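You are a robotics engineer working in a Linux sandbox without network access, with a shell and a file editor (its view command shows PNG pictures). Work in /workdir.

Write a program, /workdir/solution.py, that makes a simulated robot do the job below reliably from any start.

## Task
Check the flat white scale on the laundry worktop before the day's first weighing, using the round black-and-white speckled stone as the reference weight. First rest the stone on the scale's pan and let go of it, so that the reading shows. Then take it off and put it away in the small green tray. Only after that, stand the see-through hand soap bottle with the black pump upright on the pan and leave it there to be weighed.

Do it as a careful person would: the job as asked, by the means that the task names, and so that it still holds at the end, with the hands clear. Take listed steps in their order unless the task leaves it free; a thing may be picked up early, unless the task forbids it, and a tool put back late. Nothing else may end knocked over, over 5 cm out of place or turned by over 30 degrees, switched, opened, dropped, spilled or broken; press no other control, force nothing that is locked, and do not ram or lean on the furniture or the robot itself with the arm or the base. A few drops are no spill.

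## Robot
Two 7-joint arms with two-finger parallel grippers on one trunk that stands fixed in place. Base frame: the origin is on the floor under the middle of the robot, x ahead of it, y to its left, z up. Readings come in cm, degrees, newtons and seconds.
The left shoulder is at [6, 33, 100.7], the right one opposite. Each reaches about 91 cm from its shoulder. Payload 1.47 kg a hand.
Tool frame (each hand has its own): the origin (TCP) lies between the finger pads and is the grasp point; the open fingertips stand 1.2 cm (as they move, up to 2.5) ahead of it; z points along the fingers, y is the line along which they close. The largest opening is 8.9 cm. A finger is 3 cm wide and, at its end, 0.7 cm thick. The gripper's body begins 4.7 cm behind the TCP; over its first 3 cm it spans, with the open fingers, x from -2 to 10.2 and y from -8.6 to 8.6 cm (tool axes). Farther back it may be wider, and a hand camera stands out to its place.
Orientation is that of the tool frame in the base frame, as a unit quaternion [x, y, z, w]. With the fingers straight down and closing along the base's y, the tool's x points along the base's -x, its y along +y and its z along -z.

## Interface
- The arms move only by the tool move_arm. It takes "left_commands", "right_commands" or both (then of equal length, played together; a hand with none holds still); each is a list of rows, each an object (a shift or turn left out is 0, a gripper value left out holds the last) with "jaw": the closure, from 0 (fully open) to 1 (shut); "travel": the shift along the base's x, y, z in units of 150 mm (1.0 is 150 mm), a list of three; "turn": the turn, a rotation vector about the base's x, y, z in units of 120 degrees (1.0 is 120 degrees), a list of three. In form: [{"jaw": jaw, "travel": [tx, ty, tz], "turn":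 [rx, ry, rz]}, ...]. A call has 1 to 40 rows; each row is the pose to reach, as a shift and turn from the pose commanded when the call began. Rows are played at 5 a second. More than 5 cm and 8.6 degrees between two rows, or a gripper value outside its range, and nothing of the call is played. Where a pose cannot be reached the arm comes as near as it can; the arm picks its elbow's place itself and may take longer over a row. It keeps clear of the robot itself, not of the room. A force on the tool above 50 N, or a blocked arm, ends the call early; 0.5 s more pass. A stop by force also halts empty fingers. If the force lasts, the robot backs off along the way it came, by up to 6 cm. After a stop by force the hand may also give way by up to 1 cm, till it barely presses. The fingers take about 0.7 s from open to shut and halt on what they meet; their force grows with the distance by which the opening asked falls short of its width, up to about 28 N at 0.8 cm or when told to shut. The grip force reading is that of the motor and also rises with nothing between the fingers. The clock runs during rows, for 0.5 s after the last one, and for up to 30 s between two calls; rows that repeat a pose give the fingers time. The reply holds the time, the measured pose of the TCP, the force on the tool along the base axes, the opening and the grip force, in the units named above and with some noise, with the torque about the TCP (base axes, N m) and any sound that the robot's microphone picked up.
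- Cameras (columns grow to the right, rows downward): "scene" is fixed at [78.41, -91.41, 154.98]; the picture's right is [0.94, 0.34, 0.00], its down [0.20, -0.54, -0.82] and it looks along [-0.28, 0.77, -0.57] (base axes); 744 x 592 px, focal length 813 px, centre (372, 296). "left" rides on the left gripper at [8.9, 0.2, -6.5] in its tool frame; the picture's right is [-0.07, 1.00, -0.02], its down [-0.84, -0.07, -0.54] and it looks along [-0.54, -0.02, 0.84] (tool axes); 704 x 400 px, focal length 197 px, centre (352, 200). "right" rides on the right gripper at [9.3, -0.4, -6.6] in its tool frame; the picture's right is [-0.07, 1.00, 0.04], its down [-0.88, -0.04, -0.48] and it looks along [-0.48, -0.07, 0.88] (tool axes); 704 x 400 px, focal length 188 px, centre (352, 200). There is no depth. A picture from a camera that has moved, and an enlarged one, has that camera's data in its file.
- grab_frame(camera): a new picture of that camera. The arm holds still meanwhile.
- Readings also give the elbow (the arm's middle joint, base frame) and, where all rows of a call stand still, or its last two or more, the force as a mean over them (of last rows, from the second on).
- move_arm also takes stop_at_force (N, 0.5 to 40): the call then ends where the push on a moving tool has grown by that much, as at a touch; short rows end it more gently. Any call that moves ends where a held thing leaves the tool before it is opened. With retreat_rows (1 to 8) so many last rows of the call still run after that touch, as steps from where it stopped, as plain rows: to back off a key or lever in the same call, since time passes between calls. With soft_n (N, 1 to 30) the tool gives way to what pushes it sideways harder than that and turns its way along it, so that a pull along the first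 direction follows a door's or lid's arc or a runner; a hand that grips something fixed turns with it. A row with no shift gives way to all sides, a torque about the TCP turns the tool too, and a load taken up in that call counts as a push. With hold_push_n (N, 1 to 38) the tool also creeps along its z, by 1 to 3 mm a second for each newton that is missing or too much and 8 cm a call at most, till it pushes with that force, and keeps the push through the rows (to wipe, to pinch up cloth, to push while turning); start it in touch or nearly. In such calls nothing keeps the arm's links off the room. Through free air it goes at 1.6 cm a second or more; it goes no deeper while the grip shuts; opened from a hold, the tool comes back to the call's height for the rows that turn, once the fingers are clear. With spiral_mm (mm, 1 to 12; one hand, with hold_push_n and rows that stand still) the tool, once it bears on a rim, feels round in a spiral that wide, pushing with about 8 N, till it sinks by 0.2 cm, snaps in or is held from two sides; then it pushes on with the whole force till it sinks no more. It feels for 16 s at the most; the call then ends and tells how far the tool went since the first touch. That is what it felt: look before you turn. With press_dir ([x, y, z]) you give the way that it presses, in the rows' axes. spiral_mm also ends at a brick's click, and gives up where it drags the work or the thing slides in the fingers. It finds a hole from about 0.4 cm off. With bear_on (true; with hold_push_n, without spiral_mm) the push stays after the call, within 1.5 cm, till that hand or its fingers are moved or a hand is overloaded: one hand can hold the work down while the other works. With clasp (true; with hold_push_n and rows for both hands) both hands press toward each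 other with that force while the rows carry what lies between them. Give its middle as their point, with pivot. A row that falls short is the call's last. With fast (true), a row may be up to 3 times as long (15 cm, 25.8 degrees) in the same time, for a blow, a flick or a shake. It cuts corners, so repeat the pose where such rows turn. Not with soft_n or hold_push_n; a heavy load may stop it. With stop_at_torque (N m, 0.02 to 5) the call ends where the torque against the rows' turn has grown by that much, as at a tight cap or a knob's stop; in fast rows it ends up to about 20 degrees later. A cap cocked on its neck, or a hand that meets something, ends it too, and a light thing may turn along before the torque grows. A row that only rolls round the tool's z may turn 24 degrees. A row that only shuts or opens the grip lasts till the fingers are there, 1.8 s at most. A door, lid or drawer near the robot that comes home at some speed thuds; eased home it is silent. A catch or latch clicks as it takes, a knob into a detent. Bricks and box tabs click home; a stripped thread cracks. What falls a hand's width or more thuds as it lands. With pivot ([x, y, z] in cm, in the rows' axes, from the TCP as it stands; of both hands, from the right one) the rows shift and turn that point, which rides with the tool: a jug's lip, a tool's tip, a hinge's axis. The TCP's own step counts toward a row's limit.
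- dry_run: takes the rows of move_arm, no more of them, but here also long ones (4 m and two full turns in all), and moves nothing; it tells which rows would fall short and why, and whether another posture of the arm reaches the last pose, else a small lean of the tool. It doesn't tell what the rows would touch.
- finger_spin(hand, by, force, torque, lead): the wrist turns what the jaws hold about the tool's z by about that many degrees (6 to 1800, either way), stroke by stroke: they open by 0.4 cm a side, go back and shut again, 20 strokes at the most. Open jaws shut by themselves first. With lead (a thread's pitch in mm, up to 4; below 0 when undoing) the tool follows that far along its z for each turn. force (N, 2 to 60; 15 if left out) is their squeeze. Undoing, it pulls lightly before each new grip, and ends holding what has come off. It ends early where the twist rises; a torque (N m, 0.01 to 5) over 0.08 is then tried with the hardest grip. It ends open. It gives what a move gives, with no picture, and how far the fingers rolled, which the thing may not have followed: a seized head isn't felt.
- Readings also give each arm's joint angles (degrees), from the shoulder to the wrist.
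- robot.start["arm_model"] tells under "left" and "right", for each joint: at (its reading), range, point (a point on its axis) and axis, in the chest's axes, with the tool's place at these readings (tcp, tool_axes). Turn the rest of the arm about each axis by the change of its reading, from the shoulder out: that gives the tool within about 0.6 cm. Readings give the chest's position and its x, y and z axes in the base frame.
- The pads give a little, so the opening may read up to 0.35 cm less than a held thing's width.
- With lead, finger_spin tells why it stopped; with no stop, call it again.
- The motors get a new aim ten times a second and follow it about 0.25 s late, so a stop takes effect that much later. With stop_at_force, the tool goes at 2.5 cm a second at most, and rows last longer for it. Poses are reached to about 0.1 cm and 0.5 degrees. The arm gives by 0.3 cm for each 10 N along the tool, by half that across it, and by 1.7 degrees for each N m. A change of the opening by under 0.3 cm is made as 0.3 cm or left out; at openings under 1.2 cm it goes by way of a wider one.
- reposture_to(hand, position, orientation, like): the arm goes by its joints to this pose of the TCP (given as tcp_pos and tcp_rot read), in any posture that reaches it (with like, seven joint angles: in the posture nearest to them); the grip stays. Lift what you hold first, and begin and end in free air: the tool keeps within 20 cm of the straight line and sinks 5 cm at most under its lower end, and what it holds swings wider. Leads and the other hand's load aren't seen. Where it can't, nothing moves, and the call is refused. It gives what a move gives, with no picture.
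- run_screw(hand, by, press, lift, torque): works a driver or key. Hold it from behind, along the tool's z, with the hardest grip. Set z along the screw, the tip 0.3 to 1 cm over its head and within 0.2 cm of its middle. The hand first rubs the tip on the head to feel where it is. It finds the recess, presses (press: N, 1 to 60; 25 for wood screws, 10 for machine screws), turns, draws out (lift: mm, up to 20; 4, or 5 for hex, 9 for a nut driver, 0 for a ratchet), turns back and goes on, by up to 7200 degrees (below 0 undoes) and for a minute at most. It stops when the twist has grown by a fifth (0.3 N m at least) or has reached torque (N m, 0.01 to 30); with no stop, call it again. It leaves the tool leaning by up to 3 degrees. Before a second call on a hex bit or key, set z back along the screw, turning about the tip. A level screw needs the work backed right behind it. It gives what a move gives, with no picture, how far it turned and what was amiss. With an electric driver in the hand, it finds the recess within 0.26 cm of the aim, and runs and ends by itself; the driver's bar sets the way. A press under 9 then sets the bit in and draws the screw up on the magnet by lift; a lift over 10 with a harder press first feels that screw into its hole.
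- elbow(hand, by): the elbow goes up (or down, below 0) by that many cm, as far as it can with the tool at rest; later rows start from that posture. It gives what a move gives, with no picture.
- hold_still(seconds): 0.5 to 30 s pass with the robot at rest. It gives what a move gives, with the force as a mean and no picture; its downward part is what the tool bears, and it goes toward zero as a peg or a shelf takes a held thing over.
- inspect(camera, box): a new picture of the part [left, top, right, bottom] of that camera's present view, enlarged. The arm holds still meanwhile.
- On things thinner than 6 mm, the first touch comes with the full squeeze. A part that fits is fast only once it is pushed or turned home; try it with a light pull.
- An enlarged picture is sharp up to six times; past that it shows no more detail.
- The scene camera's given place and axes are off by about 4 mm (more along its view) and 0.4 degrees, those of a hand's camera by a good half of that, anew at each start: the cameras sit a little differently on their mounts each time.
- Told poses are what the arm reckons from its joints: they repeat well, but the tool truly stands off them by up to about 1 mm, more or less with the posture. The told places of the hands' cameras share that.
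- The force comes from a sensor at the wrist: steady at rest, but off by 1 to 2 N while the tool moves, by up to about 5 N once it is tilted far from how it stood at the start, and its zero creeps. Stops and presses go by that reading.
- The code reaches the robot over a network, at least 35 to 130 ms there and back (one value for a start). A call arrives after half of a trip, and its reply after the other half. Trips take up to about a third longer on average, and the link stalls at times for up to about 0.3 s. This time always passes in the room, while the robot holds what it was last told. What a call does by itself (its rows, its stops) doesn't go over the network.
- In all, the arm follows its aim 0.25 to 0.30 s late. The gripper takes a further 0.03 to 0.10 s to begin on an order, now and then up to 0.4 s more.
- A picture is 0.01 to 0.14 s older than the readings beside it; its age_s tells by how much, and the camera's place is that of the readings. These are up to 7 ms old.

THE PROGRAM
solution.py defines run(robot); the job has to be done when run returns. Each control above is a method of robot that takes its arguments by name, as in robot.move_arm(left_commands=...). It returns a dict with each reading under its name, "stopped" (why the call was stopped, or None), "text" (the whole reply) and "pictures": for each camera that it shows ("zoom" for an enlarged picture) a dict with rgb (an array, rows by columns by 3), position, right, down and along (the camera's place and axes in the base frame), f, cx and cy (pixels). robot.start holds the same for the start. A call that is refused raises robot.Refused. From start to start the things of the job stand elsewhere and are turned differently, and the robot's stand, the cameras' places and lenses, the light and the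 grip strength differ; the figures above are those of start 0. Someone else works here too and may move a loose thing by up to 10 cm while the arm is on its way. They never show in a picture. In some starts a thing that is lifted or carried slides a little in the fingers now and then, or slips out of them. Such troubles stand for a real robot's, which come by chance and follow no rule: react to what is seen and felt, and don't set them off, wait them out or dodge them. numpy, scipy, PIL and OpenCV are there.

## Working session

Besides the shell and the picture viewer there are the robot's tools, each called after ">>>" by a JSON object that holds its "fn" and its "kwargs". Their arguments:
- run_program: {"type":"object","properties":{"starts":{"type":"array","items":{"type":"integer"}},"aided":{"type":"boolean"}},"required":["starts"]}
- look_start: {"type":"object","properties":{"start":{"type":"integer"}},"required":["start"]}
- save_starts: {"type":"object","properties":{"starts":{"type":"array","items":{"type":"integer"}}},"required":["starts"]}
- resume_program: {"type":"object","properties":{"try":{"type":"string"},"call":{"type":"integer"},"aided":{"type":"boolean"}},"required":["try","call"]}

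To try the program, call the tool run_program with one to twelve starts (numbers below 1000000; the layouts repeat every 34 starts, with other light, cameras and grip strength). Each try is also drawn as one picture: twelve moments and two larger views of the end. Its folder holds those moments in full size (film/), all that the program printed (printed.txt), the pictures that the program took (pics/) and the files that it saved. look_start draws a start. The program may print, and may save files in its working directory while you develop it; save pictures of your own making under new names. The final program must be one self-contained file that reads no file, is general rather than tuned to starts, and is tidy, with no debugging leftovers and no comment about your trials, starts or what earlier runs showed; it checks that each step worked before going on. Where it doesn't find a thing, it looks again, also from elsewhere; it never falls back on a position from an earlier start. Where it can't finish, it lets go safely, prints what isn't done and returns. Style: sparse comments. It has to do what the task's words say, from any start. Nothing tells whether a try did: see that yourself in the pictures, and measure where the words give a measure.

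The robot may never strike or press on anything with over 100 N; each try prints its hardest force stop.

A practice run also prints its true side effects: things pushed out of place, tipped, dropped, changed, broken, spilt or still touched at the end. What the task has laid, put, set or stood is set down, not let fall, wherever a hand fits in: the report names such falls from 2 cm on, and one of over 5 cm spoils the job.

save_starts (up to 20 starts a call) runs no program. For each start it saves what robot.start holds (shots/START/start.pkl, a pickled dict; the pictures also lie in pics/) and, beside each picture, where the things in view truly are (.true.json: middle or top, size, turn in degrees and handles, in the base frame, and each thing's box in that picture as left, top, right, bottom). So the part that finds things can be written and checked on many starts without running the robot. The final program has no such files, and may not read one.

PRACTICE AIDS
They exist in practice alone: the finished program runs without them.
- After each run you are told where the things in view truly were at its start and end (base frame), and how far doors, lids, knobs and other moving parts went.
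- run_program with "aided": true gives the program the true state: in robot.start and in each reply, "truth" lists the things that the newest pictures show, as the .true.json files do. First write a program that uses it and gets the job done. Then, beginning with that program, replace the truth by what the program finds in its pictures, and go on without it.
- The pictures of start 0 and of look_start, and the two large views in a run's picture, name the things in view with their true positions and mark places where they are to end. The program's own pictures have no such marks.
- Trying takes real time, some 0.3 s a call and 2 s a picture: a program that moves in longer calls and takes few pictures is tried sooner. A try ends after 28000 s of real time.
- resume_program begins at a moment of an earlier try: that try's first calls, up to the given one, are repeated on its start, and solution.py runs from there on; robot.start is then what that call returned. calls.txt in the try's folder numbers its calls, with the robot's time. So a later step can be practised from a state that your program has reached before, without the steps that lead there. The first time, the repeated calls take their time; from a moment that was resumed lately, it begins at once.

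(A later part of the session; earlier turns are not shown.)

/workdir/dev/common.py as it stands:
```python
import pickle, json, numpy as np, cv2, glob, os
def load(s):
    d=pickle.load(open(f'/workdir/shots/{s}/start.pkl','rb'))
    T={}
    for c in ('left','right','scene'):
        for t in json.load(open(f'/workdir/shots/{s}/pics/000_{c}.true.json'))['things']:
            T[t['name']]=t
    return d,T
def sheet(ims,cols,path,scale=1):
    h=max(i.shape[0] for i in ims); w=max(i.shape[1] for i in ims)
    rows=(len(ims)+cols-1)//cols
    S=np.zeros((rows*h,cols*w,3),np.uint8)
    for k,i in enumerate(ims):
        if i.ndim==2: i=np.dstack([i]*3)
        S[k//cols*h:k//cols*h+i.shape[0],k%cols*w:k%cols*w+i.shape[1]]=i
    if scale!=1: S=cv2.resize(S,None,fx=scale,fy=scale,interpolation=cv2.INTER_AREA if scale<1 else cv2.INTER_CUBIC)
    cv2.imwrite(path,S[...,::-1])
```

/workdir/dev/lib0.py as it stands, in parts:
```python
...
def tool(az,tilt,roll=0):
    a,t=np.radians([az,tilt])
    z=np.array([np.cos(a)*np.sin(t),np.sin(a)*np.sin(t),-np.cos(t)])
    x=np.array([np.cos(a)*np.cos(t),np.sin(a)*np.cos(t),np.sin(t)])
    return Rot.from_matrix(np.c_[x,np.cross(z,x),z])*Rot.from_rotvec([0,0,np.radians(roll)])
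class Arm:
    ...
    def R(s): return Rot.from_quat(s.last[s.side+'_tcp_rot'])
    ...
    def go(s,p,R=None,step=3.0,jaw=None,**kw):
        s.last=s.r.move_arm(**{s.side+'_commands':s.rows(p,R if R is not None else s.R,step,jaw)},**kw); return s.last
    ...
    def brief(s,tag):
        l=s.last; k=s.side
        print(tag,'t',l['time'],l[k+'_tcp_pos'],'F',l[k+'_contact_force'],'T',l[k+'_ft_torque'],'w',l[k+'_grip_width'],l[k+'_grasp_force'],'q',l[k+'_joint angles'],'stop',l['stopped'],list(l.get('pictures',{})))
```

```bash
cd /workdir; ls runs/003_start0 runs/003_start0/pics; cut -c1-700 runs/003_start0/printed.txt | grep -v '^left_' | head -30; cut -c1-150 runs/003_start0/calls.txt | head -32; cd dev; python3 -c "
from common import *
o=pickle.load(open(glob.glob('../runs/003_start0/**/geo.pkl',recursive=True)[0],'rb'))
for k,v in o.items(): print(k,v[0]['rgb'].shape,v[0]['f'],v[0]['cx'],v[0]['cy'])
from scipy.spatial.transform import Rotation as Rot
def proj(c,P):
    d=np.array(P)-c['position']; return np.array([c['cx']+c['f']*(d@c['right'])/(d@c['along']),c['cy']+c['f']*(d@c['down'])/(d@c['along'])])
ims=[]
for k in ['side','side_wide','top','top35']:
    c,p,q=o[k]; R=Rot.from_quat(q); im=c['rgb'].copy()
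    ax=0 if 'side' in k else 1
    st=5 if 'wide' in k else 2
    for a in range(-20,21,st):
        for z in range(-50,6,st):
            v=np.zeros(3); v[ax]=a; v[2]=z
            u=proj(c,p+R.apply(v)); cv2.circle(im,tuple(int(round(x)) for x in u),2 if (a%10 or z%10) else 3,(0,255,0) if (a%10 or z%10) else (255,0,0),-1)
            if a%10==0 and z%10==0: cv2.putText(im,f'{a},{z}',tuple(int(x)+3 for x in u),0,.4,(255,255,0))
    ims.append(im)
sheet(ims,2,'a.png')
sheet([o[k][0]['rgb'] for k in ['look','bottle_full','bottle','stone_full','stone_hand','stone']],2,'b.png')
"
```

```text
runs/003_start0:
calls.txt
film
film.png
geo.pkl
pics
printed.txt
solution.py

runs/003_start0/pics:
000_left.json
000_left.png
000_right.json
000_right.png
000_scene.json
000_scene.png
001_zoom.json
001_zoom.png
003_right.json
003_right.png
008_zoom.json
008_zoom.png
009_zoom.json
009_zoom.png
011_zoom.json
011_zoom.png
015_zoom.json
015_zoom.png
016_zoom.json
016_zoom.png
018_zoom.json
018_zoom.png
020_zoom.json
020_zoom.png
025_right.json
025_right.png
026_zoom.json
026_zoom.png
030_right.json
030_right.png
031_zoom.json
031_zoom.png
032_zoom.json
032_zoom.png
033_zoom.json
033_zoom.png
4.81 times; it has an f, cx and cy of its own dict_keys(['stopped', 'text', '4.81 times; it has an f, cx and cy of its own', 'truth', 'pictures']) {'position': array([ 78.41, -91.41, 154.98]), 'right': array([0.9393, 0.3432, 0.    ]), 'down': array([ 0.196 , -0.5363, -0.821 ]), 'along': array([-0.2818,  0.7711, -0.571 ]), 'f': 3913.9, 'cx': 100.1, 'cy': 182.9, 'age_s': 0.08, 'rgb': (592, 744, 3)}
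time: 4.0
right_tcp_pos: [51.98, -25.02, 117.95]
right_tcp_rot: [0.962, 0.085, 0.259, -0.024]
right_contact_force: [-0.2, -0.8, 0.9]
right_ft_torque: [0.1, 0.04, 0.05]
right_grip_width: 8.89
right_grasp_force: 0.1
right_joint angles: [-14.4, -25.2, 18.4, 116.5, 12.6, 57.8, -9.5]
right_elbow: [-1.3, -29.4, 129.3]
chest position: [-0.0, 0.0, 100.7]
chest axes: [[1.0, 0.0, 0.0], [0.0, 1.0, 0.0], [0.0, 0.0, 1.0]]
taken
{'stopped': None, 'text': 'every row is in reach', 'every row is in reach': '', 'truth': [{'name': 'massage stone', 'centre': [56.3, -9.3, 92.3], 'size': [8.2, 7.7, 4.4], 'yaw': -44.0, 'tilt': 0, 'foot_top_z': [90.1, 94.5]}, {'name': 'bench scale pan', 'top': [66.0, -30.9, 91.9], 'size': [14.6, 14.0], 'yaw': -96.0}, {'name': 'trinket tray', 'centre': [75.6, -12.0, 90.9], 'size': [15.0, 11.0, 1.6], 'yaw': 76.0, 'tilt': 0, 'foot_top_z': [90.1, 91.7]}, {'name': 'hand soap bottle', 'centre': [66.4, -49.9, 99.2], 'size': [5.8, 5.8, 18.3], 'yaw': -51.0, 'tilt': 0, 'foot_top_z': [90.1, 108.4]}, {'name': 'bench scale tare button', 'centre': [55.1, -35.3, 92.0], 'handles': [[55.1, -35.3, 92.1]], 'mov
{'stopped': None, 'text': 'right hand would fall short: row 5, 6 (row 5: the arm is stretched; short by 7.6 cm and 2.0 degrees; no clear posture reaches the last pose from here)', 'right hand would fall short': 'row 5, 6 (row 5: the arm is stretched; short by 7.6 cm and 2.0 degrees; no clear posture reaches the last pose from here)', 'truth': [{'name': 'massage stone', 'centre': [56.3, -9.3, 92.3], 'size': [8.2, 7.7, 4.4], 'yaw': -44.0, 'tilt': 0, 'foot_top_z': [90.1, 94.5]}, {'name': 'bench scale pan', 'top': [66.0, -30.9, 91.9], 'size': [14.6, 14.0], 'yaw': -96.0}, {'name': 'trinket tray', 'centre': [75.6, -12.0, 90.9], 'size': [15.0, 11.0, 1.6], 'yaw': 76.0, 'tilt': 0,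 'foot_top_z': [90.1
time: 6.0
right_tcp_pos: [62.01, -27.95, 112.15]
right_tcp_rot: [0.767, 0.258, 0.562, 0.17]
right_contact_force: [0.7, -1.7, 2.0]
right_ft_torque: [0.08, 0.3, 0.25]
right_grip_width: 8.89
right_grasp_force: 0.0
right_joint angles: [-25.9, -11.3, 31.1, 143.1, 2.4, -25.1, -31.1]
right_elbow: [6.0, -30.01, 130.3]
right joints allow a turn about the tool's z of: [330.0, -270.0]
chest position: [-0.01, 0.01, 100.7]
chest axes: [[1.0, 0.0, 0.0001], [0.0, 1.0, -0.0001], [-0.0001, 0.0001, 1.0]] dict_keys(['stopped', 'text', 'time', 'left_tcp_pos', 'left_tcp_rot', 'left_contact_force', 'left_ft_torque', 'left_grip_width', 'left_grasp_force', 'left_joint angles', 'left_elbow', 'right_tcp_pos', 'right_tcp_rot', 'right_contact_force', 'right_ft_torque', 'right_grip_width', 'right_grasp_force', 'right_joint angles', 'right_elbow', "right joints allow a turn about the tool's z of", 'chest position', 'chest axes', 'truth', 'pictures'])
side t 6.0 [62.01, -27.95, 112.15] F [0.7, -1.7, 2.0] T [0.08, 0.3, 0.25] w 8.89 0.0 q [-25.9, -11.3, 31.1, 143.1, 2.4, -25.1, -31.1] stop None []
jaw .35 t 7.5 [62.03, -28.0, 112.11] F [0.7, -1.1, 1.9] T [0.06, 0.3, 0.17] w 5.81 0.2 q [-26.0, -11.3, 31.2, 143.1, 2.5, -25.2, -31.1] stop None []
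top t 12.1 [61.99, -27.88, 111.96] F [0.9, -1.0, 1.9] T [0.06, 0.32, 0.17] w 8.89 0.0 q [-0.5, -9.4, 10.1, 142.8, 14.6, -25.9, 45.6] stop None []
1 0.1 s inspect
2 4.0 s reposture_to
3 4.0 s grab_frame
4 4.0 s dry_run
5 4.1 s dry_run
6 6.0 s move_arm
7 6.1 s inspect
8 6.1 s inspect
9 7.5 s move_arm
10 7.6 s inspect
11 9.2 s move_arm
12 12.1 s move_arm
13 12.2 s inspect
14 12.2 s inspect
15 13.6 s move_arm
16 13.6 s inspect
17 15.0 s move_arm
18 15.1 s inspect
19 16.6 s move_arm
20 18.8 s move_arm
21 20.5 s move_arm
22 20.6 s grab_frame
23 20.6 s inspect
24 22.4 s move_arm
25 25.0 s move_arm
26 25.0 s grab_frame
27 25.1 s inspect
28 25.1 s inspect
29 25.2 s inspect
stone (592, 744, 3) 3913.9 100.1 182.9
look (400, 704, 3) 187.5 352.0 200.0
side (592, 744, 3) 1671.6 411.1 419.3
side_wide (592, 744, 3) 1046.5 478.7 380.9
side35 (592, 744, 3) 1671.6 411.1 419.3
top (592, 744, 3) 1671.6 411.1 419.3
top_wide (592, 744, 3) 1046.5 478.7 380.9
top14 (592, 744, 3) 1671.6 411.1 419.3
top35 (592, 744, 3) 1671.6 411.1 419.3
bottle_full (400, 704, 3) 187.5 352.0 200.0
bottle (400, 704, 3) 315.2 325.1 231.9
stone_full (400, 704, 3) 187.5 352.0 200.0
stone_hand (400, 704, 3) 436.2 312.5 139.5
```

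View /workdir/dev/a.png

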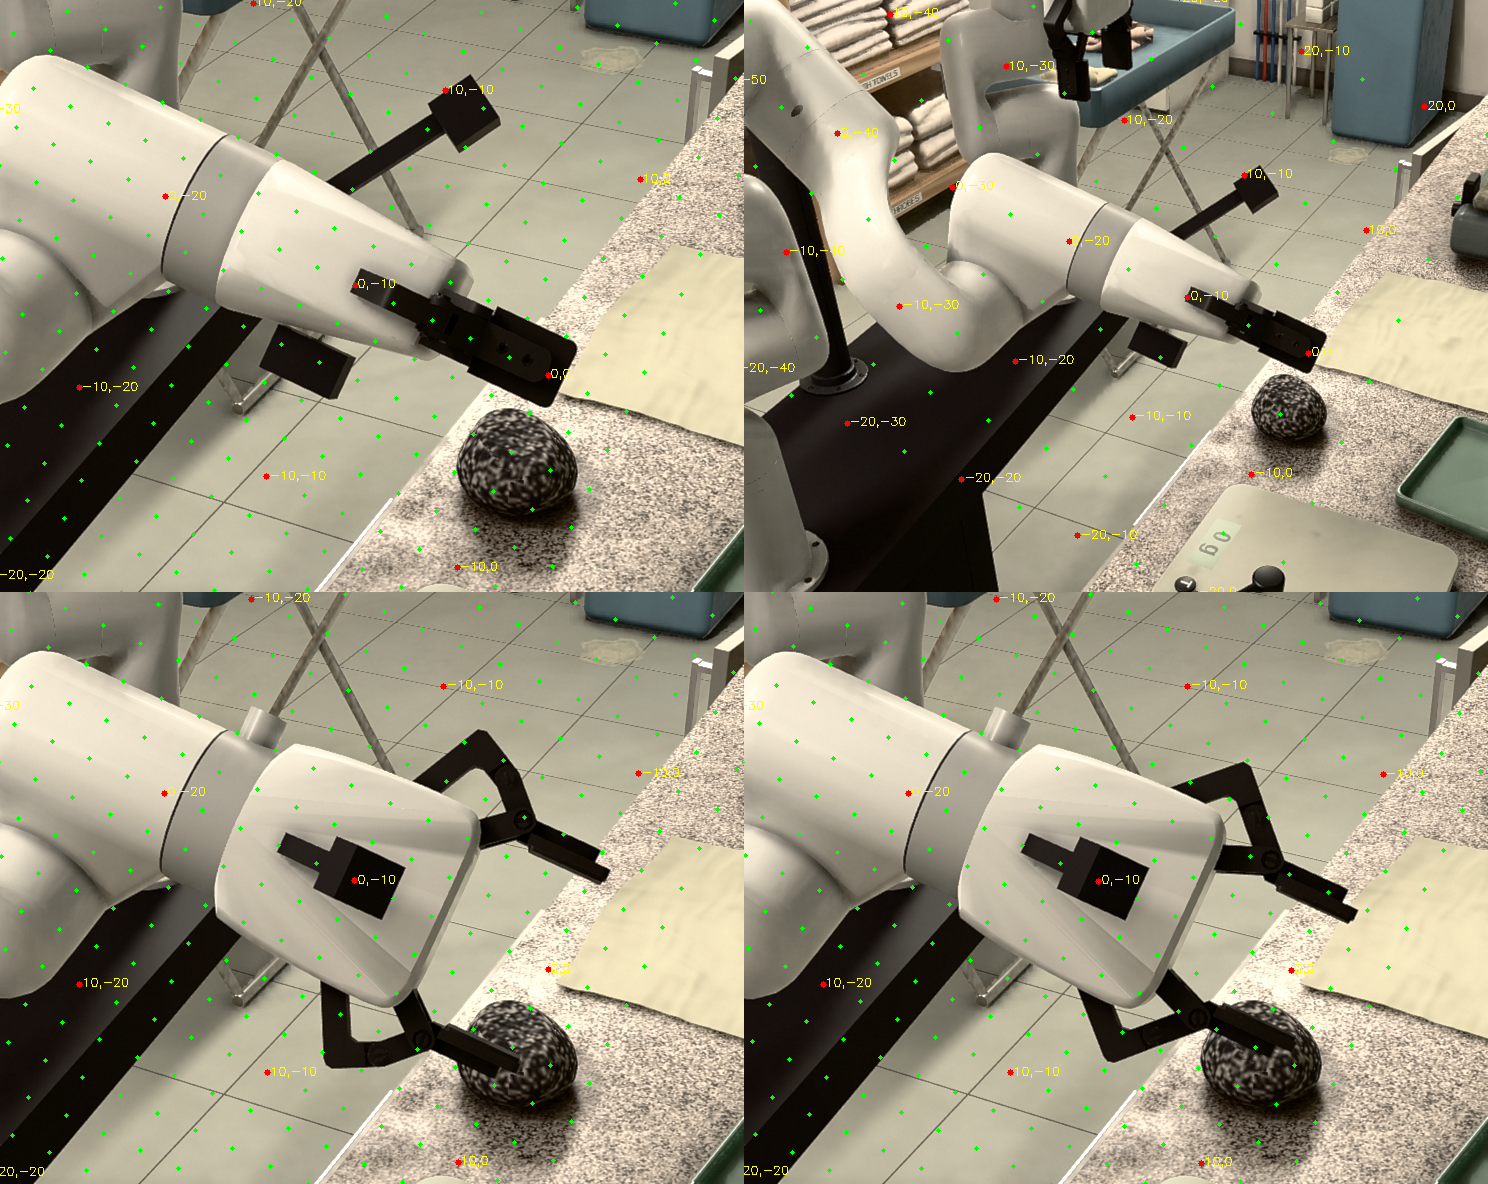

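View /workdir/dev/b.png

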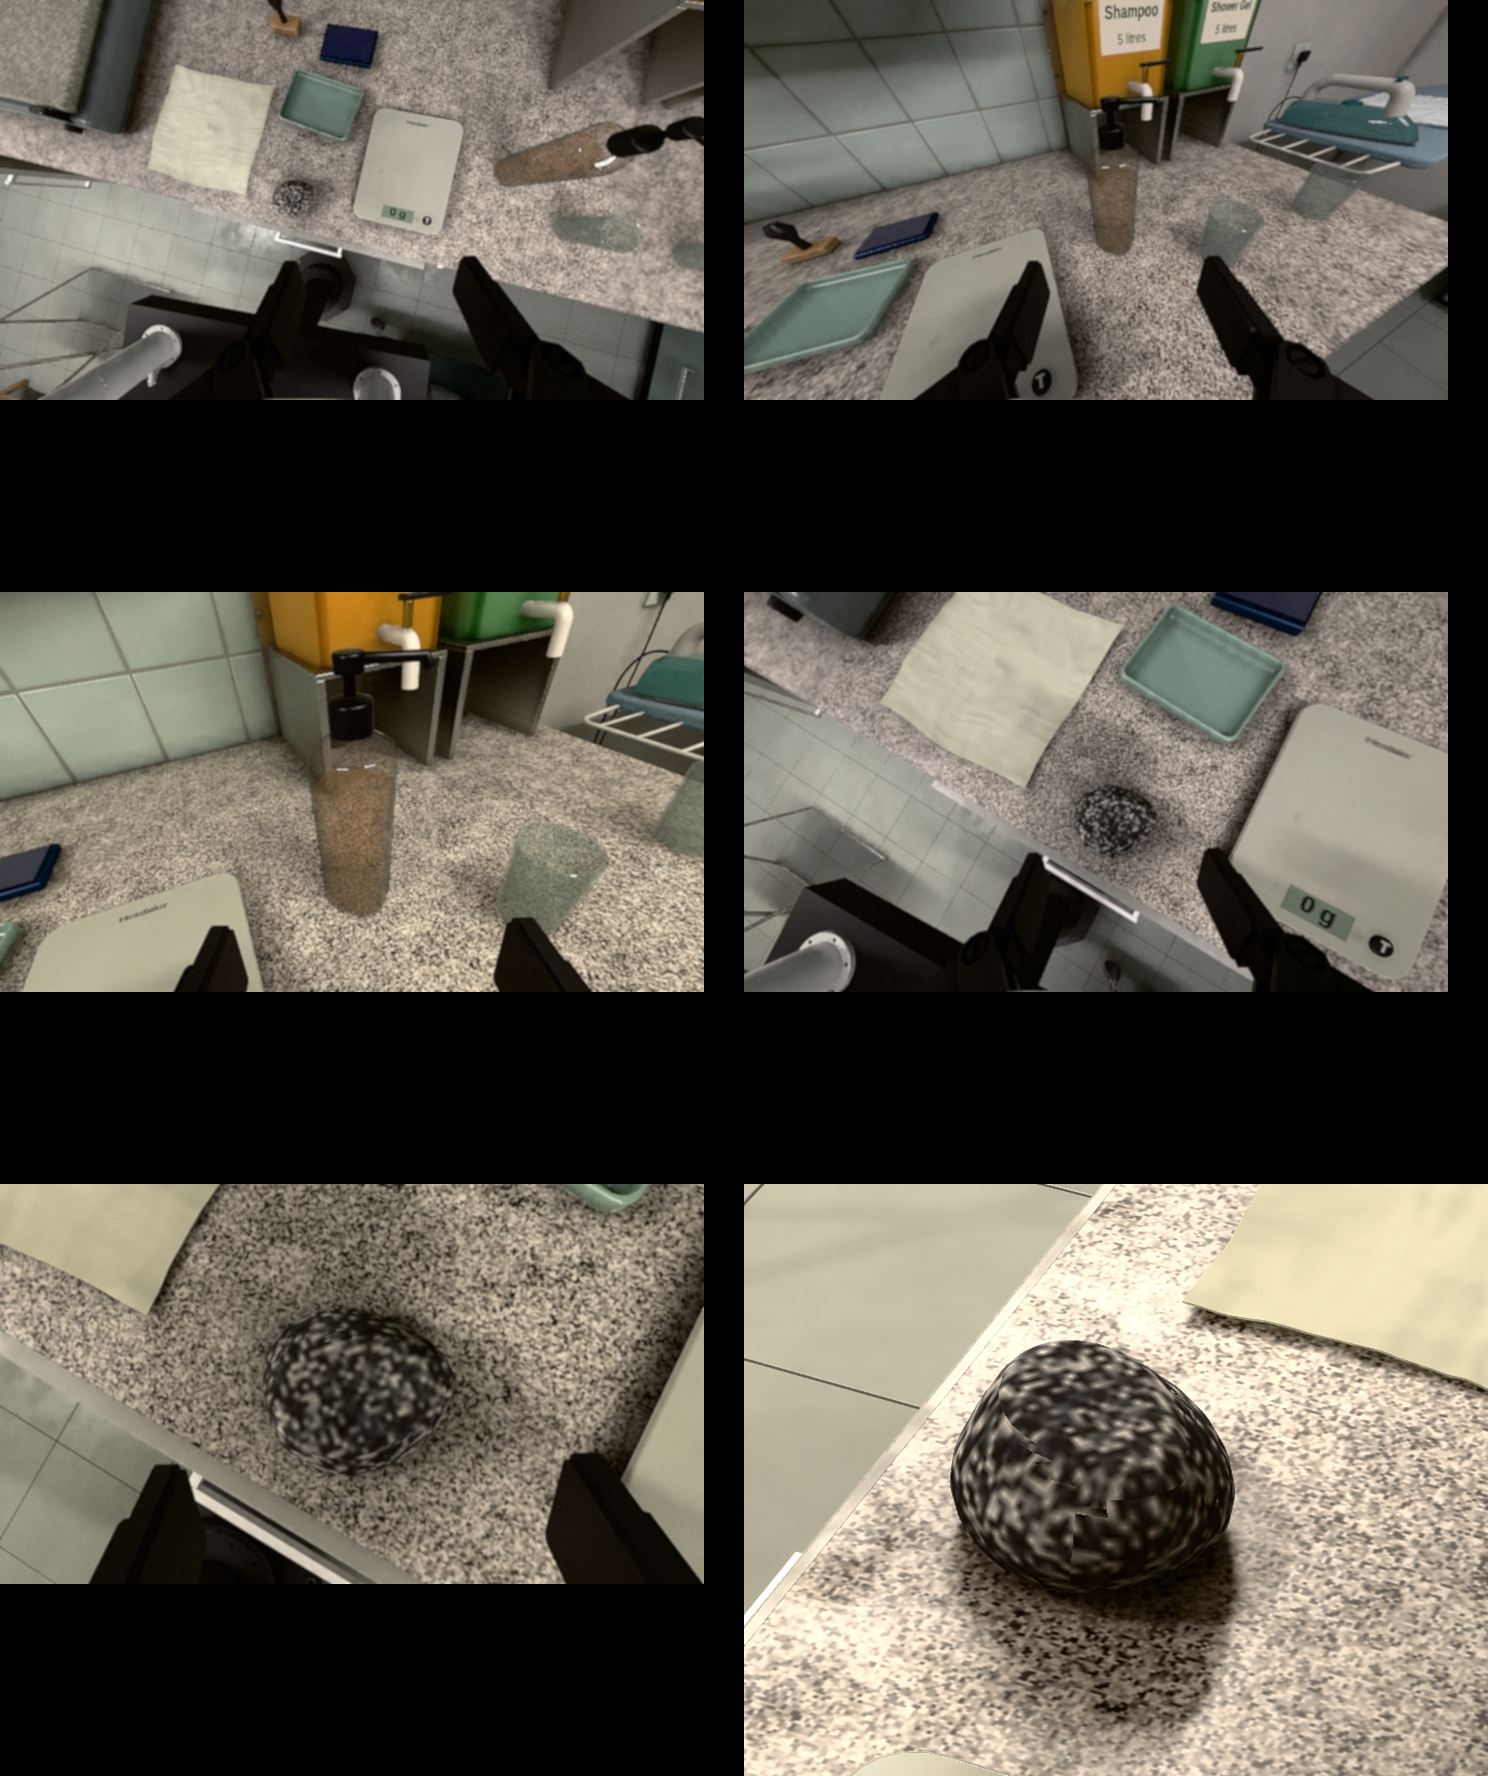

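>>> {"fn": "save_starts", "kwargs": {"starts": [40,41,42,43,44,45,46,47,48,49,50,51,52,53,54,55,56,57,58,59]}}

```text
shots/40: start.pkl, pics/000_scene.true.json, pics/000_right.true.json, pics/000_left.true.json
shots/41: start.pkl, pics/000_scene.true.json, pics/000_right.true.json, pics/000_left.true.json
shots/42: start.pkl, pics/000_scene.true.json, pics/000_right.true.json, pics/000_left.true.json
shots/43: start.pkl, pics/000_scene.true.json, pics/000_right.true.json, pics/000_left.true.json
shots/44: start.pkl, pics/000_scene.true.json, pics/000_right.true.json, pics/000_left.true.json
shots/45: start.pkl, pics/000_scene.true.json, pics/000_right.true.json, pics/000_left.true.json
shots/46: start.pkl, pics/000_scene.true.json, pics/000_right.true.json, pics/000_left.true.json
shots/47: start.pkl, pics/000_scene.true.json, pics/000_right.true.json, pics/000_left.true.json
shots/48: start.pkl, pics/000_scene.true.json, pics/000_right.true.json, pics/000_left.true.json
shots/49: start.pkl, pics/000_scene.true.json, pics/000_right.true.json, pics/000_left.true.json
shots/50: start.pkl, pics/000_scene.true.json, pics/000_right.true.json, pics/000_left.true.json
shots/51: start.pkl, pics/000_scene.true.json, pics/000_right.true.json, pics/000_left.true.json
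shots/52: start.pkl, pics/000_scene.true.json, pics/000_right.true.json, pics/000_left.true.json
shots/53: start.pkl, pics/000_scene.true.json, pics/000_right.true.json, pics/000_left.true.json
shots/54: start.pkl, pics/000_scene.true.json, pics/000_right.true.json, pics/000_left.true.json
shots/55: start.pkl, pics/000_scene.true.json, pics/000_right.true.json, pics/000_left.true.json
shots/56: start.pkl, pics/000_scene.true.json, pics/000_right.true.json, pics/000_left.true.json
shots/57: start.pkl, pics/000_scene.true.json, pics/000_right.true.json, pics/000_left.true.json
shots/58: start.pkl, pics/000_scene.true.json, pics/000_right.true.json, pics/000_left.true.json
shots/59: start.pkl, pics/000_scene.true.json, pics/000_right.true.json, pics/000_left.true.json
```

>>> {"fn": "save_starts", "kwargs": {"starts": [60,61,62,63,64,65,66,67,68,69,70,71,72,73,74,75,76,77,78,79]}}

```text
shots/60: start.pkl, pics/000_scene.true.json, pics/000_right.true.json, pics/000_left.true.json
shots/61: start.pkl, pics/000_scene.true.json, pics/000_right.true.json, pics/000_left.true.json
shots/62: start.pkl, pics/000_scene.true.json, pics/000_right.true.json, pics/000_left.true.json
shots/63: start.pkl, pics/000_scene.true.json, pics/000_right.true.json, pics/000_left.true.json
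shots/64: start.pkl, pics/000_scene.true.json, pics/000_right.true.json, pics/000_left.true.json
shots/65: start.pkl, pics/000_scene.true.json, pics/000_right.true.json, pics/000_left.true.json
shots/66: start.pkl, pics/000_scene.true.json, pics/000_right.true.json, pics/000_left.true.json
shots/67: start.pkl, pics/000_scene.true.json, pics/000_right.true.json, pics/000_left.true.json
shots/68: start.pkl, pics/000_scene.true.json, pics/000_right.true.json, pics/000_left.true.json
shots/69: start.pkl, pics/000_scene.true.json, pics/000_right.true.json, pics/000_left.true.json
shots/70: start.pkl, pics/000_scene.true.json, pics/000_right.true.json, pics/000_left.true.json
shots/71: start.pkl, pics/000_scene.true.json, pics/000_right.true.json, pics/000_left.true.json
shots/72: start.pkl, pics/000_scene.true.json, pics/000_right.true.json, pics/000_left.true.json
shots/73: start.pkl, pics/000_scene.true.json, pics/000_right.true.json, pics/000_left.true.json
shots/74: start.pkl, pics/000_scene.true.json, pics/000_right.true.json, pics/000_left.true.json
shots/75: start.pkl, pics/000_scene.true.json, pics/000_right.true.json, pics/000_left.true.json
shots/76: start.pkl, pics/000_scene.true.json, pics/000_right.true.json, pics/000_left.true.json
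shots/77: start.pkl, pics/000_scene.true.json, pics/000_right.true.json, pics/000_left.true.json
shots/78: start.pkl, pics/000_scene.true.json, pics/000_right.true.json, pics/000_left.true.json
shots/79: start.pkl, pics/000_scene.true.json, pics/000_right.true.json, pics/000_left.true.json
```

>>> {"fn": "save_starts", "kwargs": {"starts": [80,81,82,83,84,85,86,87,88,89,90,91,92,93,94,95,96,97,98,99]}}

```text
shots/80: start.pkl, pics/000_scene.true.json, pics/000_right.true.json, pics/000_left.true.json
shots/81: start.pkl, pics/000_scene.true.json, pics/000_right.true.json, pics/000_left.true.json
shots/82: start.pkl, pics/000_scene.true.json, pics/000_right.true.json, pics/000_left.true.json
shots/83: start.pkl, pics/000_scene.true.json, pics/000_right.true.json, pics/000_left.true.json
shots/84: start.pkl, pics/000_scene.true.json, pics/000_right.true.json, pics/000_left.true.json
shots/85: start.pkl, pics/000_scene.true.json, pics/000_right.true.json, pics/000_left.true.json
shots/86: start.pkl, pics/000_scene.true.json, pics/000_right.true.json, pics/000_left.true.json
shots/87: start.pkl, pics/000_scene.true.json, pics/000_right.true.json, pics/000_left.true.json
shots/88: start.pkl, pics/000_scene.true.json, pics/000_right.true.json, pics/000_left.true.json
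shots/89: start.pkl, pics/000_scene.true.json, pics/000_right.true.json, pics/000_left.true.json
shots/90: start.pkl, pics/000_scene.true.json, pics/000_right.true.json, pics/000_left.true.json
shots/91: start.pkl, pics/000_scene.true.json, pics/000_right.true.json, pics/000_left.true.json
shots/92: start.pkl, pics/000_scene.true.json, pics/000_right.true.json, pics/000_left.true.json
shots/93: start.pkl, pics/000_scene.true.json, pics/000_right.true.json, pics/000_left.true.json
shots/94: start.pkl, pics/000_scene.true.json, pics/000_right.true.json, pics/000_left.true.json
shots/95: start.pkl, pics/000_scene.true.json, pics/000_right.true.json, pics/000_left.true.json
shots/96: start.pkl, pics/000_scene.true.json, pics/000_right.true.json, pics/000_left.true.json
shots/97: start.pkl, pics/000_scene.true.json, pics/000_right.true.json, pics/000_left.true.json
shots/98: start.pkl, pics/000_scene.true.json, pics/000_right.true.json, pics/000_left.true.json
shots/99: start.pkl, pics/000_scene.true.json, pics/000_right.true.json, pics/000_left.true.json
```

```bash
cd /workdir/dev; df -h . | tail -1; cat > f1.py <<'E'
from common import *
G=lambda a,s: cv2.GaussianBlur(a,(0,0),s)
def feats(rgb):
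    x=rgb.astype(np.float32); L=np.log(x.mean(2)+8)
    bp=np.abs(G(L,.6)-G(L,1.6))
    tex=cv2.medianBlur(np.clip(G(bp,1)*1500,0,255).astype(np.uint8),9)
    s=np.log(G(x,2)+8); a=s[...,0]-s[...,1]; b=s[...,2]-s[...,1]
    m=tex>np.percentile(tex,85)
    a-=np.median(a[m]); b-=np.median(b[m])
    return tex,a,b
ims=[]
for s in (3,15,29):
    d,T=load(s); rgb=d['pictures']['scene']['rgb']; tex,a,b=feats(rgb)
    ims+=[rgb,tex,np.clip(128+np.dstack([a*800,-a*400-b*400,b*800]),0,255).astype(np.uint8)]
o=pickle.load(open('../runs/003_start0/geo.pkl','rb'))
rgb=o['look'][0]['rgb']; tex,a,b=feats(rgb)
ims+=[rgb,tex,np.clip(128+np.dstack([a*800,-a*400-b*400,b*800]),0,255).astype(np.uint8)]
sheet(ims,3,'a.png',.65)
E
python3 f1.py
```

```text
/dev/vda        252G  2.0G   80G   3% /
```

View /workdir/dev/a.png

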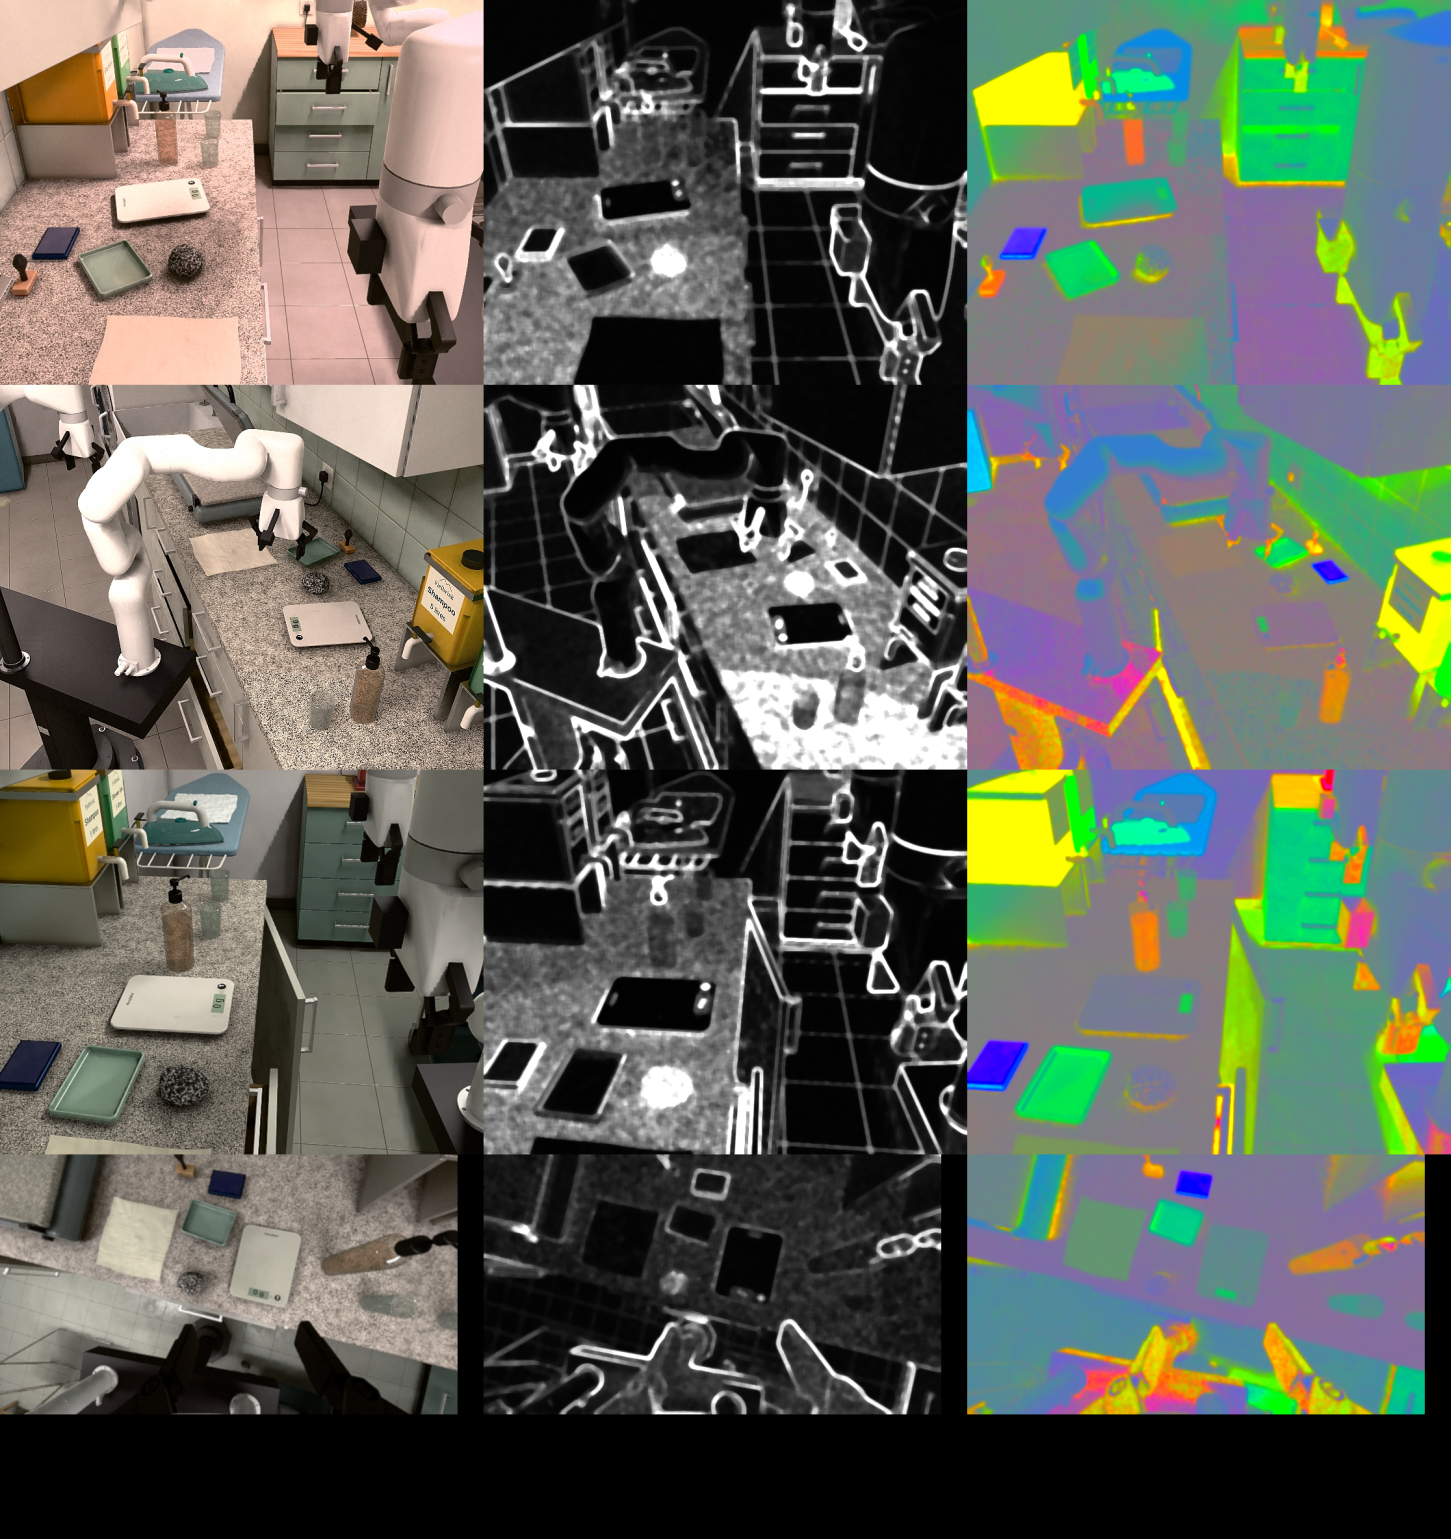

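```bash
cd /workdir/dev; cat > see.py <<'E'
import cv2
import numpy as np
from scipy import ndimage, optimize

SCALE = (22.0, 17.0, 1.8)
TRAY = (15.0, 11.0, 1.6)
PAN_OFFSET = 1.8
UP = np.array([0.0, 0.0, 1.0])

def blur(a, sigma):
    return cv2.GaussianBlur(a, (0, 0), sigma)

def ramp(x, lo, hi):
    return np.clip((x - lo) / (hi - lo), 0, 1)

def heading(angle):
    return np.stack([np.cos(angle), np.sin(angle), np.zeros_like(angle)], -1)

def log_median(a, size):
    coded = np.clip(np.log(a + 1e-4) * 30 + 280, 0, 255).astype(np.uint8)
    return (cv2.medianBlur(coded, size).astype(np.float32) - 280) / 30

class View:
    def __init__(self, pic, level=90.0):
        self.pos = np.array(pic["position"], float)
        self.axes = np.array([pic["right"], pic["down"], pic["along"]], float)
        self.f, self.centre = pic["f"], np.array([pic["cx"], pic["cy"]]) - 0.5
        self.rgb = pic["rgb"]
        rgb = np.asarray(pic["rgb"], np.float32)
        self.shape = rgb.shape[:2]
        self.lum = np.log(rgb.mean(2) + 10)
        grain = np.sqrt(np.maximum(cv2.cornerMinEigenVal(blur(self.lum, 0.6), 3), 0))
        self.speckle = log_median(grain, 7)
        soft = np.log(blur(rgb, 1.5) + 10)
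        self.red, self.blue = soft[..., 0] - soft[..., 1], soft[..., 2] - soft[..., 1]
        self.tone = blur(self.lum, 1.5)
        rows, cols = np.indices(self.shape)
        near = np.linalg.norm(self.on_plane(np.dstack([cols, rows]), level)[..., :2], axis=2) < 130
        lit = near & (self.tone > np.percentile(self.tone, 90) - 1.0)
        granite = lit & (self.speckle >= np.percentile(self.speckle[lit], 88))
        self.ref = [np.median(m[granite]) for m in (self.speckle, self.red, self.blue, self.tone)]
        self.lum = self.lum - self.ref[3]
        for m in (self.speckle, self.red, self.blue, self.tone):
            m -= np.median(m[granite])
        self.rough = ramp(self.speckle, -1.7, -0.9) * ramp(self.tone, -1.5, -1.0)
        self.granite = self.rough * ramp(np.hypot(self.red, self.blue), 0.12, 0.06)

    def pixel(self, points):
        d = (np.asarray(points) - self.pos) @ self.axes.T
        uv = self.centre + self.f * d[..., :2] / np.maximum(d[..., 2:], 1e-3)
        return np.where(d[..., 2:] > 1, np.clip(uv, -1e4, 1e4), -1e4)

    def on_plane(self, uv, z):
        ray = ((uv - self.centre) / self.f) @ self.axes[:2] + self.axes[2]
        return self.pos + ray * (z - self.pos[2]) / np.minimum(ray[..., 2:], -1e-3)

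    def sample(self, image, points, outside=0.0):
        uv = self.pixel(points).astype(np.float32)
        flat = uv.reshape(-1, uv.shape[-2], 2)
        out = cv2.remap(np.asarray(image, np.float32), flat, None, cv2.INTER_LINEAR, borderValue=outside)
        return out.reshape(uv.shape[:-1])

def plane(centre, half, step, z):
    t = np.arange(-half, half + step / 2, step)
    x, y = np.meshgrid(centre[0] + t, centre[1] + t, indexing="ij")
    return np.dstack([x, y, np.full_like(x, z)])

def find_edge(views, level):
    grid = plane((30, 0), 120, 1.0, level)
    xy, sign = [], []
    for view in views:
        g = view.sample(view.granite, grid, np.nan)
        ok = np.isfinite(g) & (np.linalg.norm(grid - view.pos, axis=2) < 2.2 * (view.pos[2] - level))
        xy.append(grid[ok])
        sign.append(g[ok] - 0.4)
    xy, sign = np.concatenate(xy), np.concatenate(sign)
    best = (-np.inf,)
    for angle in np.radians(np.arange(-135, 136, 1.0)):
        depth = np.clip(xy @ heading(angle), 0, 120).astype(int)
        total = np.cumsum(np.bincount(depth, sign, 121))
        at = np.arange(20, 100)
        behind, before = total[at + 10] - total[at], total[at - 10] - total[at]
        step = np.minimum(behind, before) + 0.5 * (behind + before)
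        best = max(best, (step.max(), angle, at[step.argmax()] + 1.0))
    return best
E
cat > t_edge.py <<'E'
from common import *; from see import *
res={}
for s in range(100):
    d,T=load(s); z=T['massage stone']['foot_top_z'][0]
    V={c:View(p) for c,p in d['pictures'].items()}
    e=find_edge([V['scene']],z); h=find_edge([V['left'],V['right']],z)
    res.setdefault(s%34,[]).append((e,h))
E={}
for k,v in res.items():
    print(k,' | '.join(f'{e[0]:.0f} {np.degrees(e[1]):.0f} {e[2]:.0f} ; {h[0]:.0f} {np.degrees(h[1]):.0f} {h[2]:.0f}' for e,h in v))
    E[k]=(np.median([e[1] for e,h in v]),np.median([e[2] for e,h in v]))
pickle.dump(E,open('edges.pkl','wb'))
E
time python3 t_edge.py
```

```text
0 471 -6 50 ; 1240 -6 48 | 667 -9 49 ; 1343 -6 47 | 889 -5 51 ; 1247 -6 48
1 662 -44 49 ; 555 -45 46 | 682 -47 51 ; 967 -44 47 | 575 -46 50 ; 977 -42 47
2 613 1 58 ; 879 0 54 | 819 0 58 ; 1308 0 54 | 646 2 57 ; 1373 1 54
3 603 -4 48 ; 1220 -5 46 | 729 -4 48 ; 1675 -4 47 | 695 -3 48 ; 1542 -5 47
4 496 -40 52 ; 956 -40 48 | 504 -34 51 ; 1098 -40 48 | 546 -41 50 ; 856 -42 48
5 811 2 48 ; 739 10 38 | 686 0 48 ; 1508 1 46 | 889 1 48 ; 1371 1 46
6 418 1 46 ; 1139 1 45 | 447 1 45 ; 1247 2 45 | 960 2 46 ; 1517 2 45
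7 567 -24 58 ; 1405 -1 46 | 926 -2 48 ; 1446 -1 46 | 465 -18 64 ; 1399 -1 46
8 1154 -47 51 ; 830 -45 48 | 859 -45 51 ; 875 -40 48 | 543 -45 51 ; 959 -44 49
9 693 -2 52 ; 1405 -3 49 | 571 -3 51 ; 1012 -2 50 | 574 -2 50 ; 1208 -2 49
10 728 7 59 ; 988 7 54 | 817 5 61 ; 961 8 54 | 845 5 60 ; 982 6 57
11 540 -28 47 ; 960 -43 45 | 686 -47 50 ; 1028 -43 46 | 398 -45 48 ; 1126 -45 46
12 851 -6 45 ; 1368 -7 44 | 856 -7 47 ; 1405 -7 44 | 973 -7 44 ; 1237 -7 44
13 911 -37 48 ; 951 -39 46 | 988 -39 48 ; 957 -39 46 | 893 -36 46 ; 753 -41 45
14 979 -2 47 ; 1400 -2 45 | 692 -3 46 ; 1146 -2 45 | 1228 -2 47 ; 1347 -2 45
15 883 -45 48 ; 818 -44 45 | 870 -46 48 ; 840 -42 45 | 668 -46 49 ; 785 -42 45
16 563 -41 50 ; 950 -40 46 | 730 -41 49 ; 961 -41 46 | 621 -41 49 ; 895 -41 47
17 1001 0 47 ; 1055 0 46 | 860 1 49 ; 1256 0 46 | 953 0 48 ; 1353 0 46
18 918 94 50 ; 830 91 48 | 1026 97 48 ; 790 90 49 | 822 95 49 ; 658 96 44
19 1075 2 51 ; 1414 0 50 | 764 0 53 ; 1380 0 50 | 1448 0 52 ; 1526 0 51
20 974 -39 51 ; 985 -38 50 | 904 -39 51 ; 1032 -38 50 | 1037 -40 53 ; 1045 -38 50
21 816 -45 53 ; 829 -45 53 | 823 -47 54 ; 903 -48 51 | 1044 -48 54 ; 976 -47 52
22 944 2 53 ; 1565 2 50 | 582 2 51 ; 1379 1 49 | 1266 2 52 ; 1153 2 50
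23 577 -47 53 ; 591 -37 50 | 914 -47 55 ; 843 -45 51 | 926 -47 55 ; 403 -39 51
24 902 -37 47 ; 998 -40 45 | 766 -40 47 ; 1185 -40 45 | 910 -38 47 ; 791 -27 41
25 907 -6 51 ; 1346 -7 50 | 343 -7 53 ; 1517 -7 50 | 587 -6 52 ; 1121 -7 50
26 1031 41 59 ; 954 43 54 | 552 42 58 ; 745 35 54 | 619 41 57 ; 759 40 55
27 735 0 53 ; 1280 0 50 | 446 -2 82 ; 1311 -1 51 | 767 0 54 ; 1284 -2 50
28 754 46 51 ; 870 47 48 | 881 46 53 ; 797 46 48 | 533 47 51 ; 966 46 49
29 611 -8 57 ; 856 -7 54 | 1308 -7 55 ; 874 -6 52 | 903 -7 56 ; 1098 -6 52
30 761 93 58 ; 531 90 58 | 843 92 59 ; 571 95 55 | 1218 92 58 ; 739 91 56
31 971 -5 50 ; 1224 -4 48 | 715 -4 50 ; 951 -5 47 | 568 -3 49 ; 1280 -5 48
32 661 -42 49 ; 880 -42 46 | 586 -41 48 ; 1038 -41 47
33 818 3 52 ; 1356 2 50 | 704 2 53 ; 1533 2 50
real	0m22.570s
user	0m20.327s
sys	0m1.620s
```

```bash
cd /workdir; cat dev/see.py dev/lib0.py > solution.py; cat >> solution.py <<'E'
SH={'left':np.array([6,33,100.7]),'right':np.array([6,-33,100.7])}
def run(robot):
    TT={}; out={'start':robot.start,'pics':[]}
    def note(rep):
        for t in rep.get('truth',[]):
            TT[(t['name'],tuple(np.round(np.array(t.get('centre',t.get('top')))/3)))]=t
    def pic(tag,cam,box=None):
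        rep=robot.inspect(camera=cam,box=box) if box else robot.grab_frame(camera=cam)
        note(rep); p=rep['pictures']['zoom' if box else cam]; out['pics'].append((tag,p,dict(a.last,pictures=None,truth=None,text=None))); return p
    note(robot.start)
    T={t['name']:t for t in robot.start['truth']}
    z=T['massage stone']['foot_top_z'][0]
    _,ang,d=find_edge([View(p) for p in robot.start['pictures'].values()],z)
    n=heading(ang); t=heading(ang+np.pi/2); out['edge']=(ang,d)
    pan=np.array(T['bench scale pan']['top']); S=np.array(T['massage stone']['centre'])
    side=min(SH,key=lambda k:np.linalg.norm(SH[k]-pan)); other='left' if side=='right' else 'right'; out['side']=side
    o=Arm(robot,other); a=Arm(robot,side)
    v=o.p-SH[other]; az=np.radians(30 if other=='left' else -30)
    o.go([*o.p[:2],max(o.p[2],120)])
    o.go(SH[other]+27*heading(az)+[0,0,21],Rot.from_rotvec([0,0,az-np.arctan2(v[1],v[0])])*o.R); o.brief('park')
    a.go([*a.p[:2],max(a.p[2],119)])
    m=robot.start['arm_model'][side]; roll=-m['at'][6]*np.array(m['axis'][6]); k=int(abs(m['at'][6])/20)+1
    roll=np.array([0,0,roll[2]])
    a.last=robot.move_arm(**{side+'_commands':[dict(turn=list(map(float,roll*i/k/120))) for i in range(1,k+1)]}); a.brief('roll')
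    for off in (-36,-18,0,18,36):
        P=t*(pan@t+off)+n*(d+6)+UP*(z+28)
        while np.linalg.norm((P-SH[side])[:2])<35: P+=n
        v=P-SH[side]; az=np.degrees(np.arctan2(v[1],v[0])); az=(az+np.degrees(ang))/2
        a.go(P,tool(az,32),4); a.brief(f'st{off} {np.linalg.norm(a.p-P):.1f}')
        pic(f'st{off}',side)
        if off==0: pic('scene0','scene')
    v=S-SH[side]; az=np.degrees(np.arctan2(v[1],v[0])); tilt=float(np.clip(np.linalg.norm(v[:2])-30,0,25)); R=tool(az,tilt)
    C=S+UP*19-heading(np.radians(az))*3; P=C-R.apply([9,0,-6.5])
    a.go([*P[:2],a.p[2]],R,4)
    for k,dy in enumerate((0,5)):
        a.go(P+R.apply([0,dy,0]),R); a.brief('stone')
        p=pic(f'stonefull{k}',side); u,w=View(p).pixel(S); h=p['f']*7.5/19
        pic(f'stone{k}',side,[int(u-h*1.76),int(w-h),int(u+h*1.76),int(w+h)])
    a.go([*P[:2],z+28],R,4)
    if d-n@SH[side]>35:
        for k,off in enumerate((10,-10)):
            a.go(t*(SH[side]@t+off)+n*(d+0)+UP*(z+34),tool(np.degrees(ang),105),4); pic(f'up{k}',side)
    out['truth']=list(TT.values())
    pickle.dump(out,open('survey.pkl','wb'))
E
```

```text
(no output)
```

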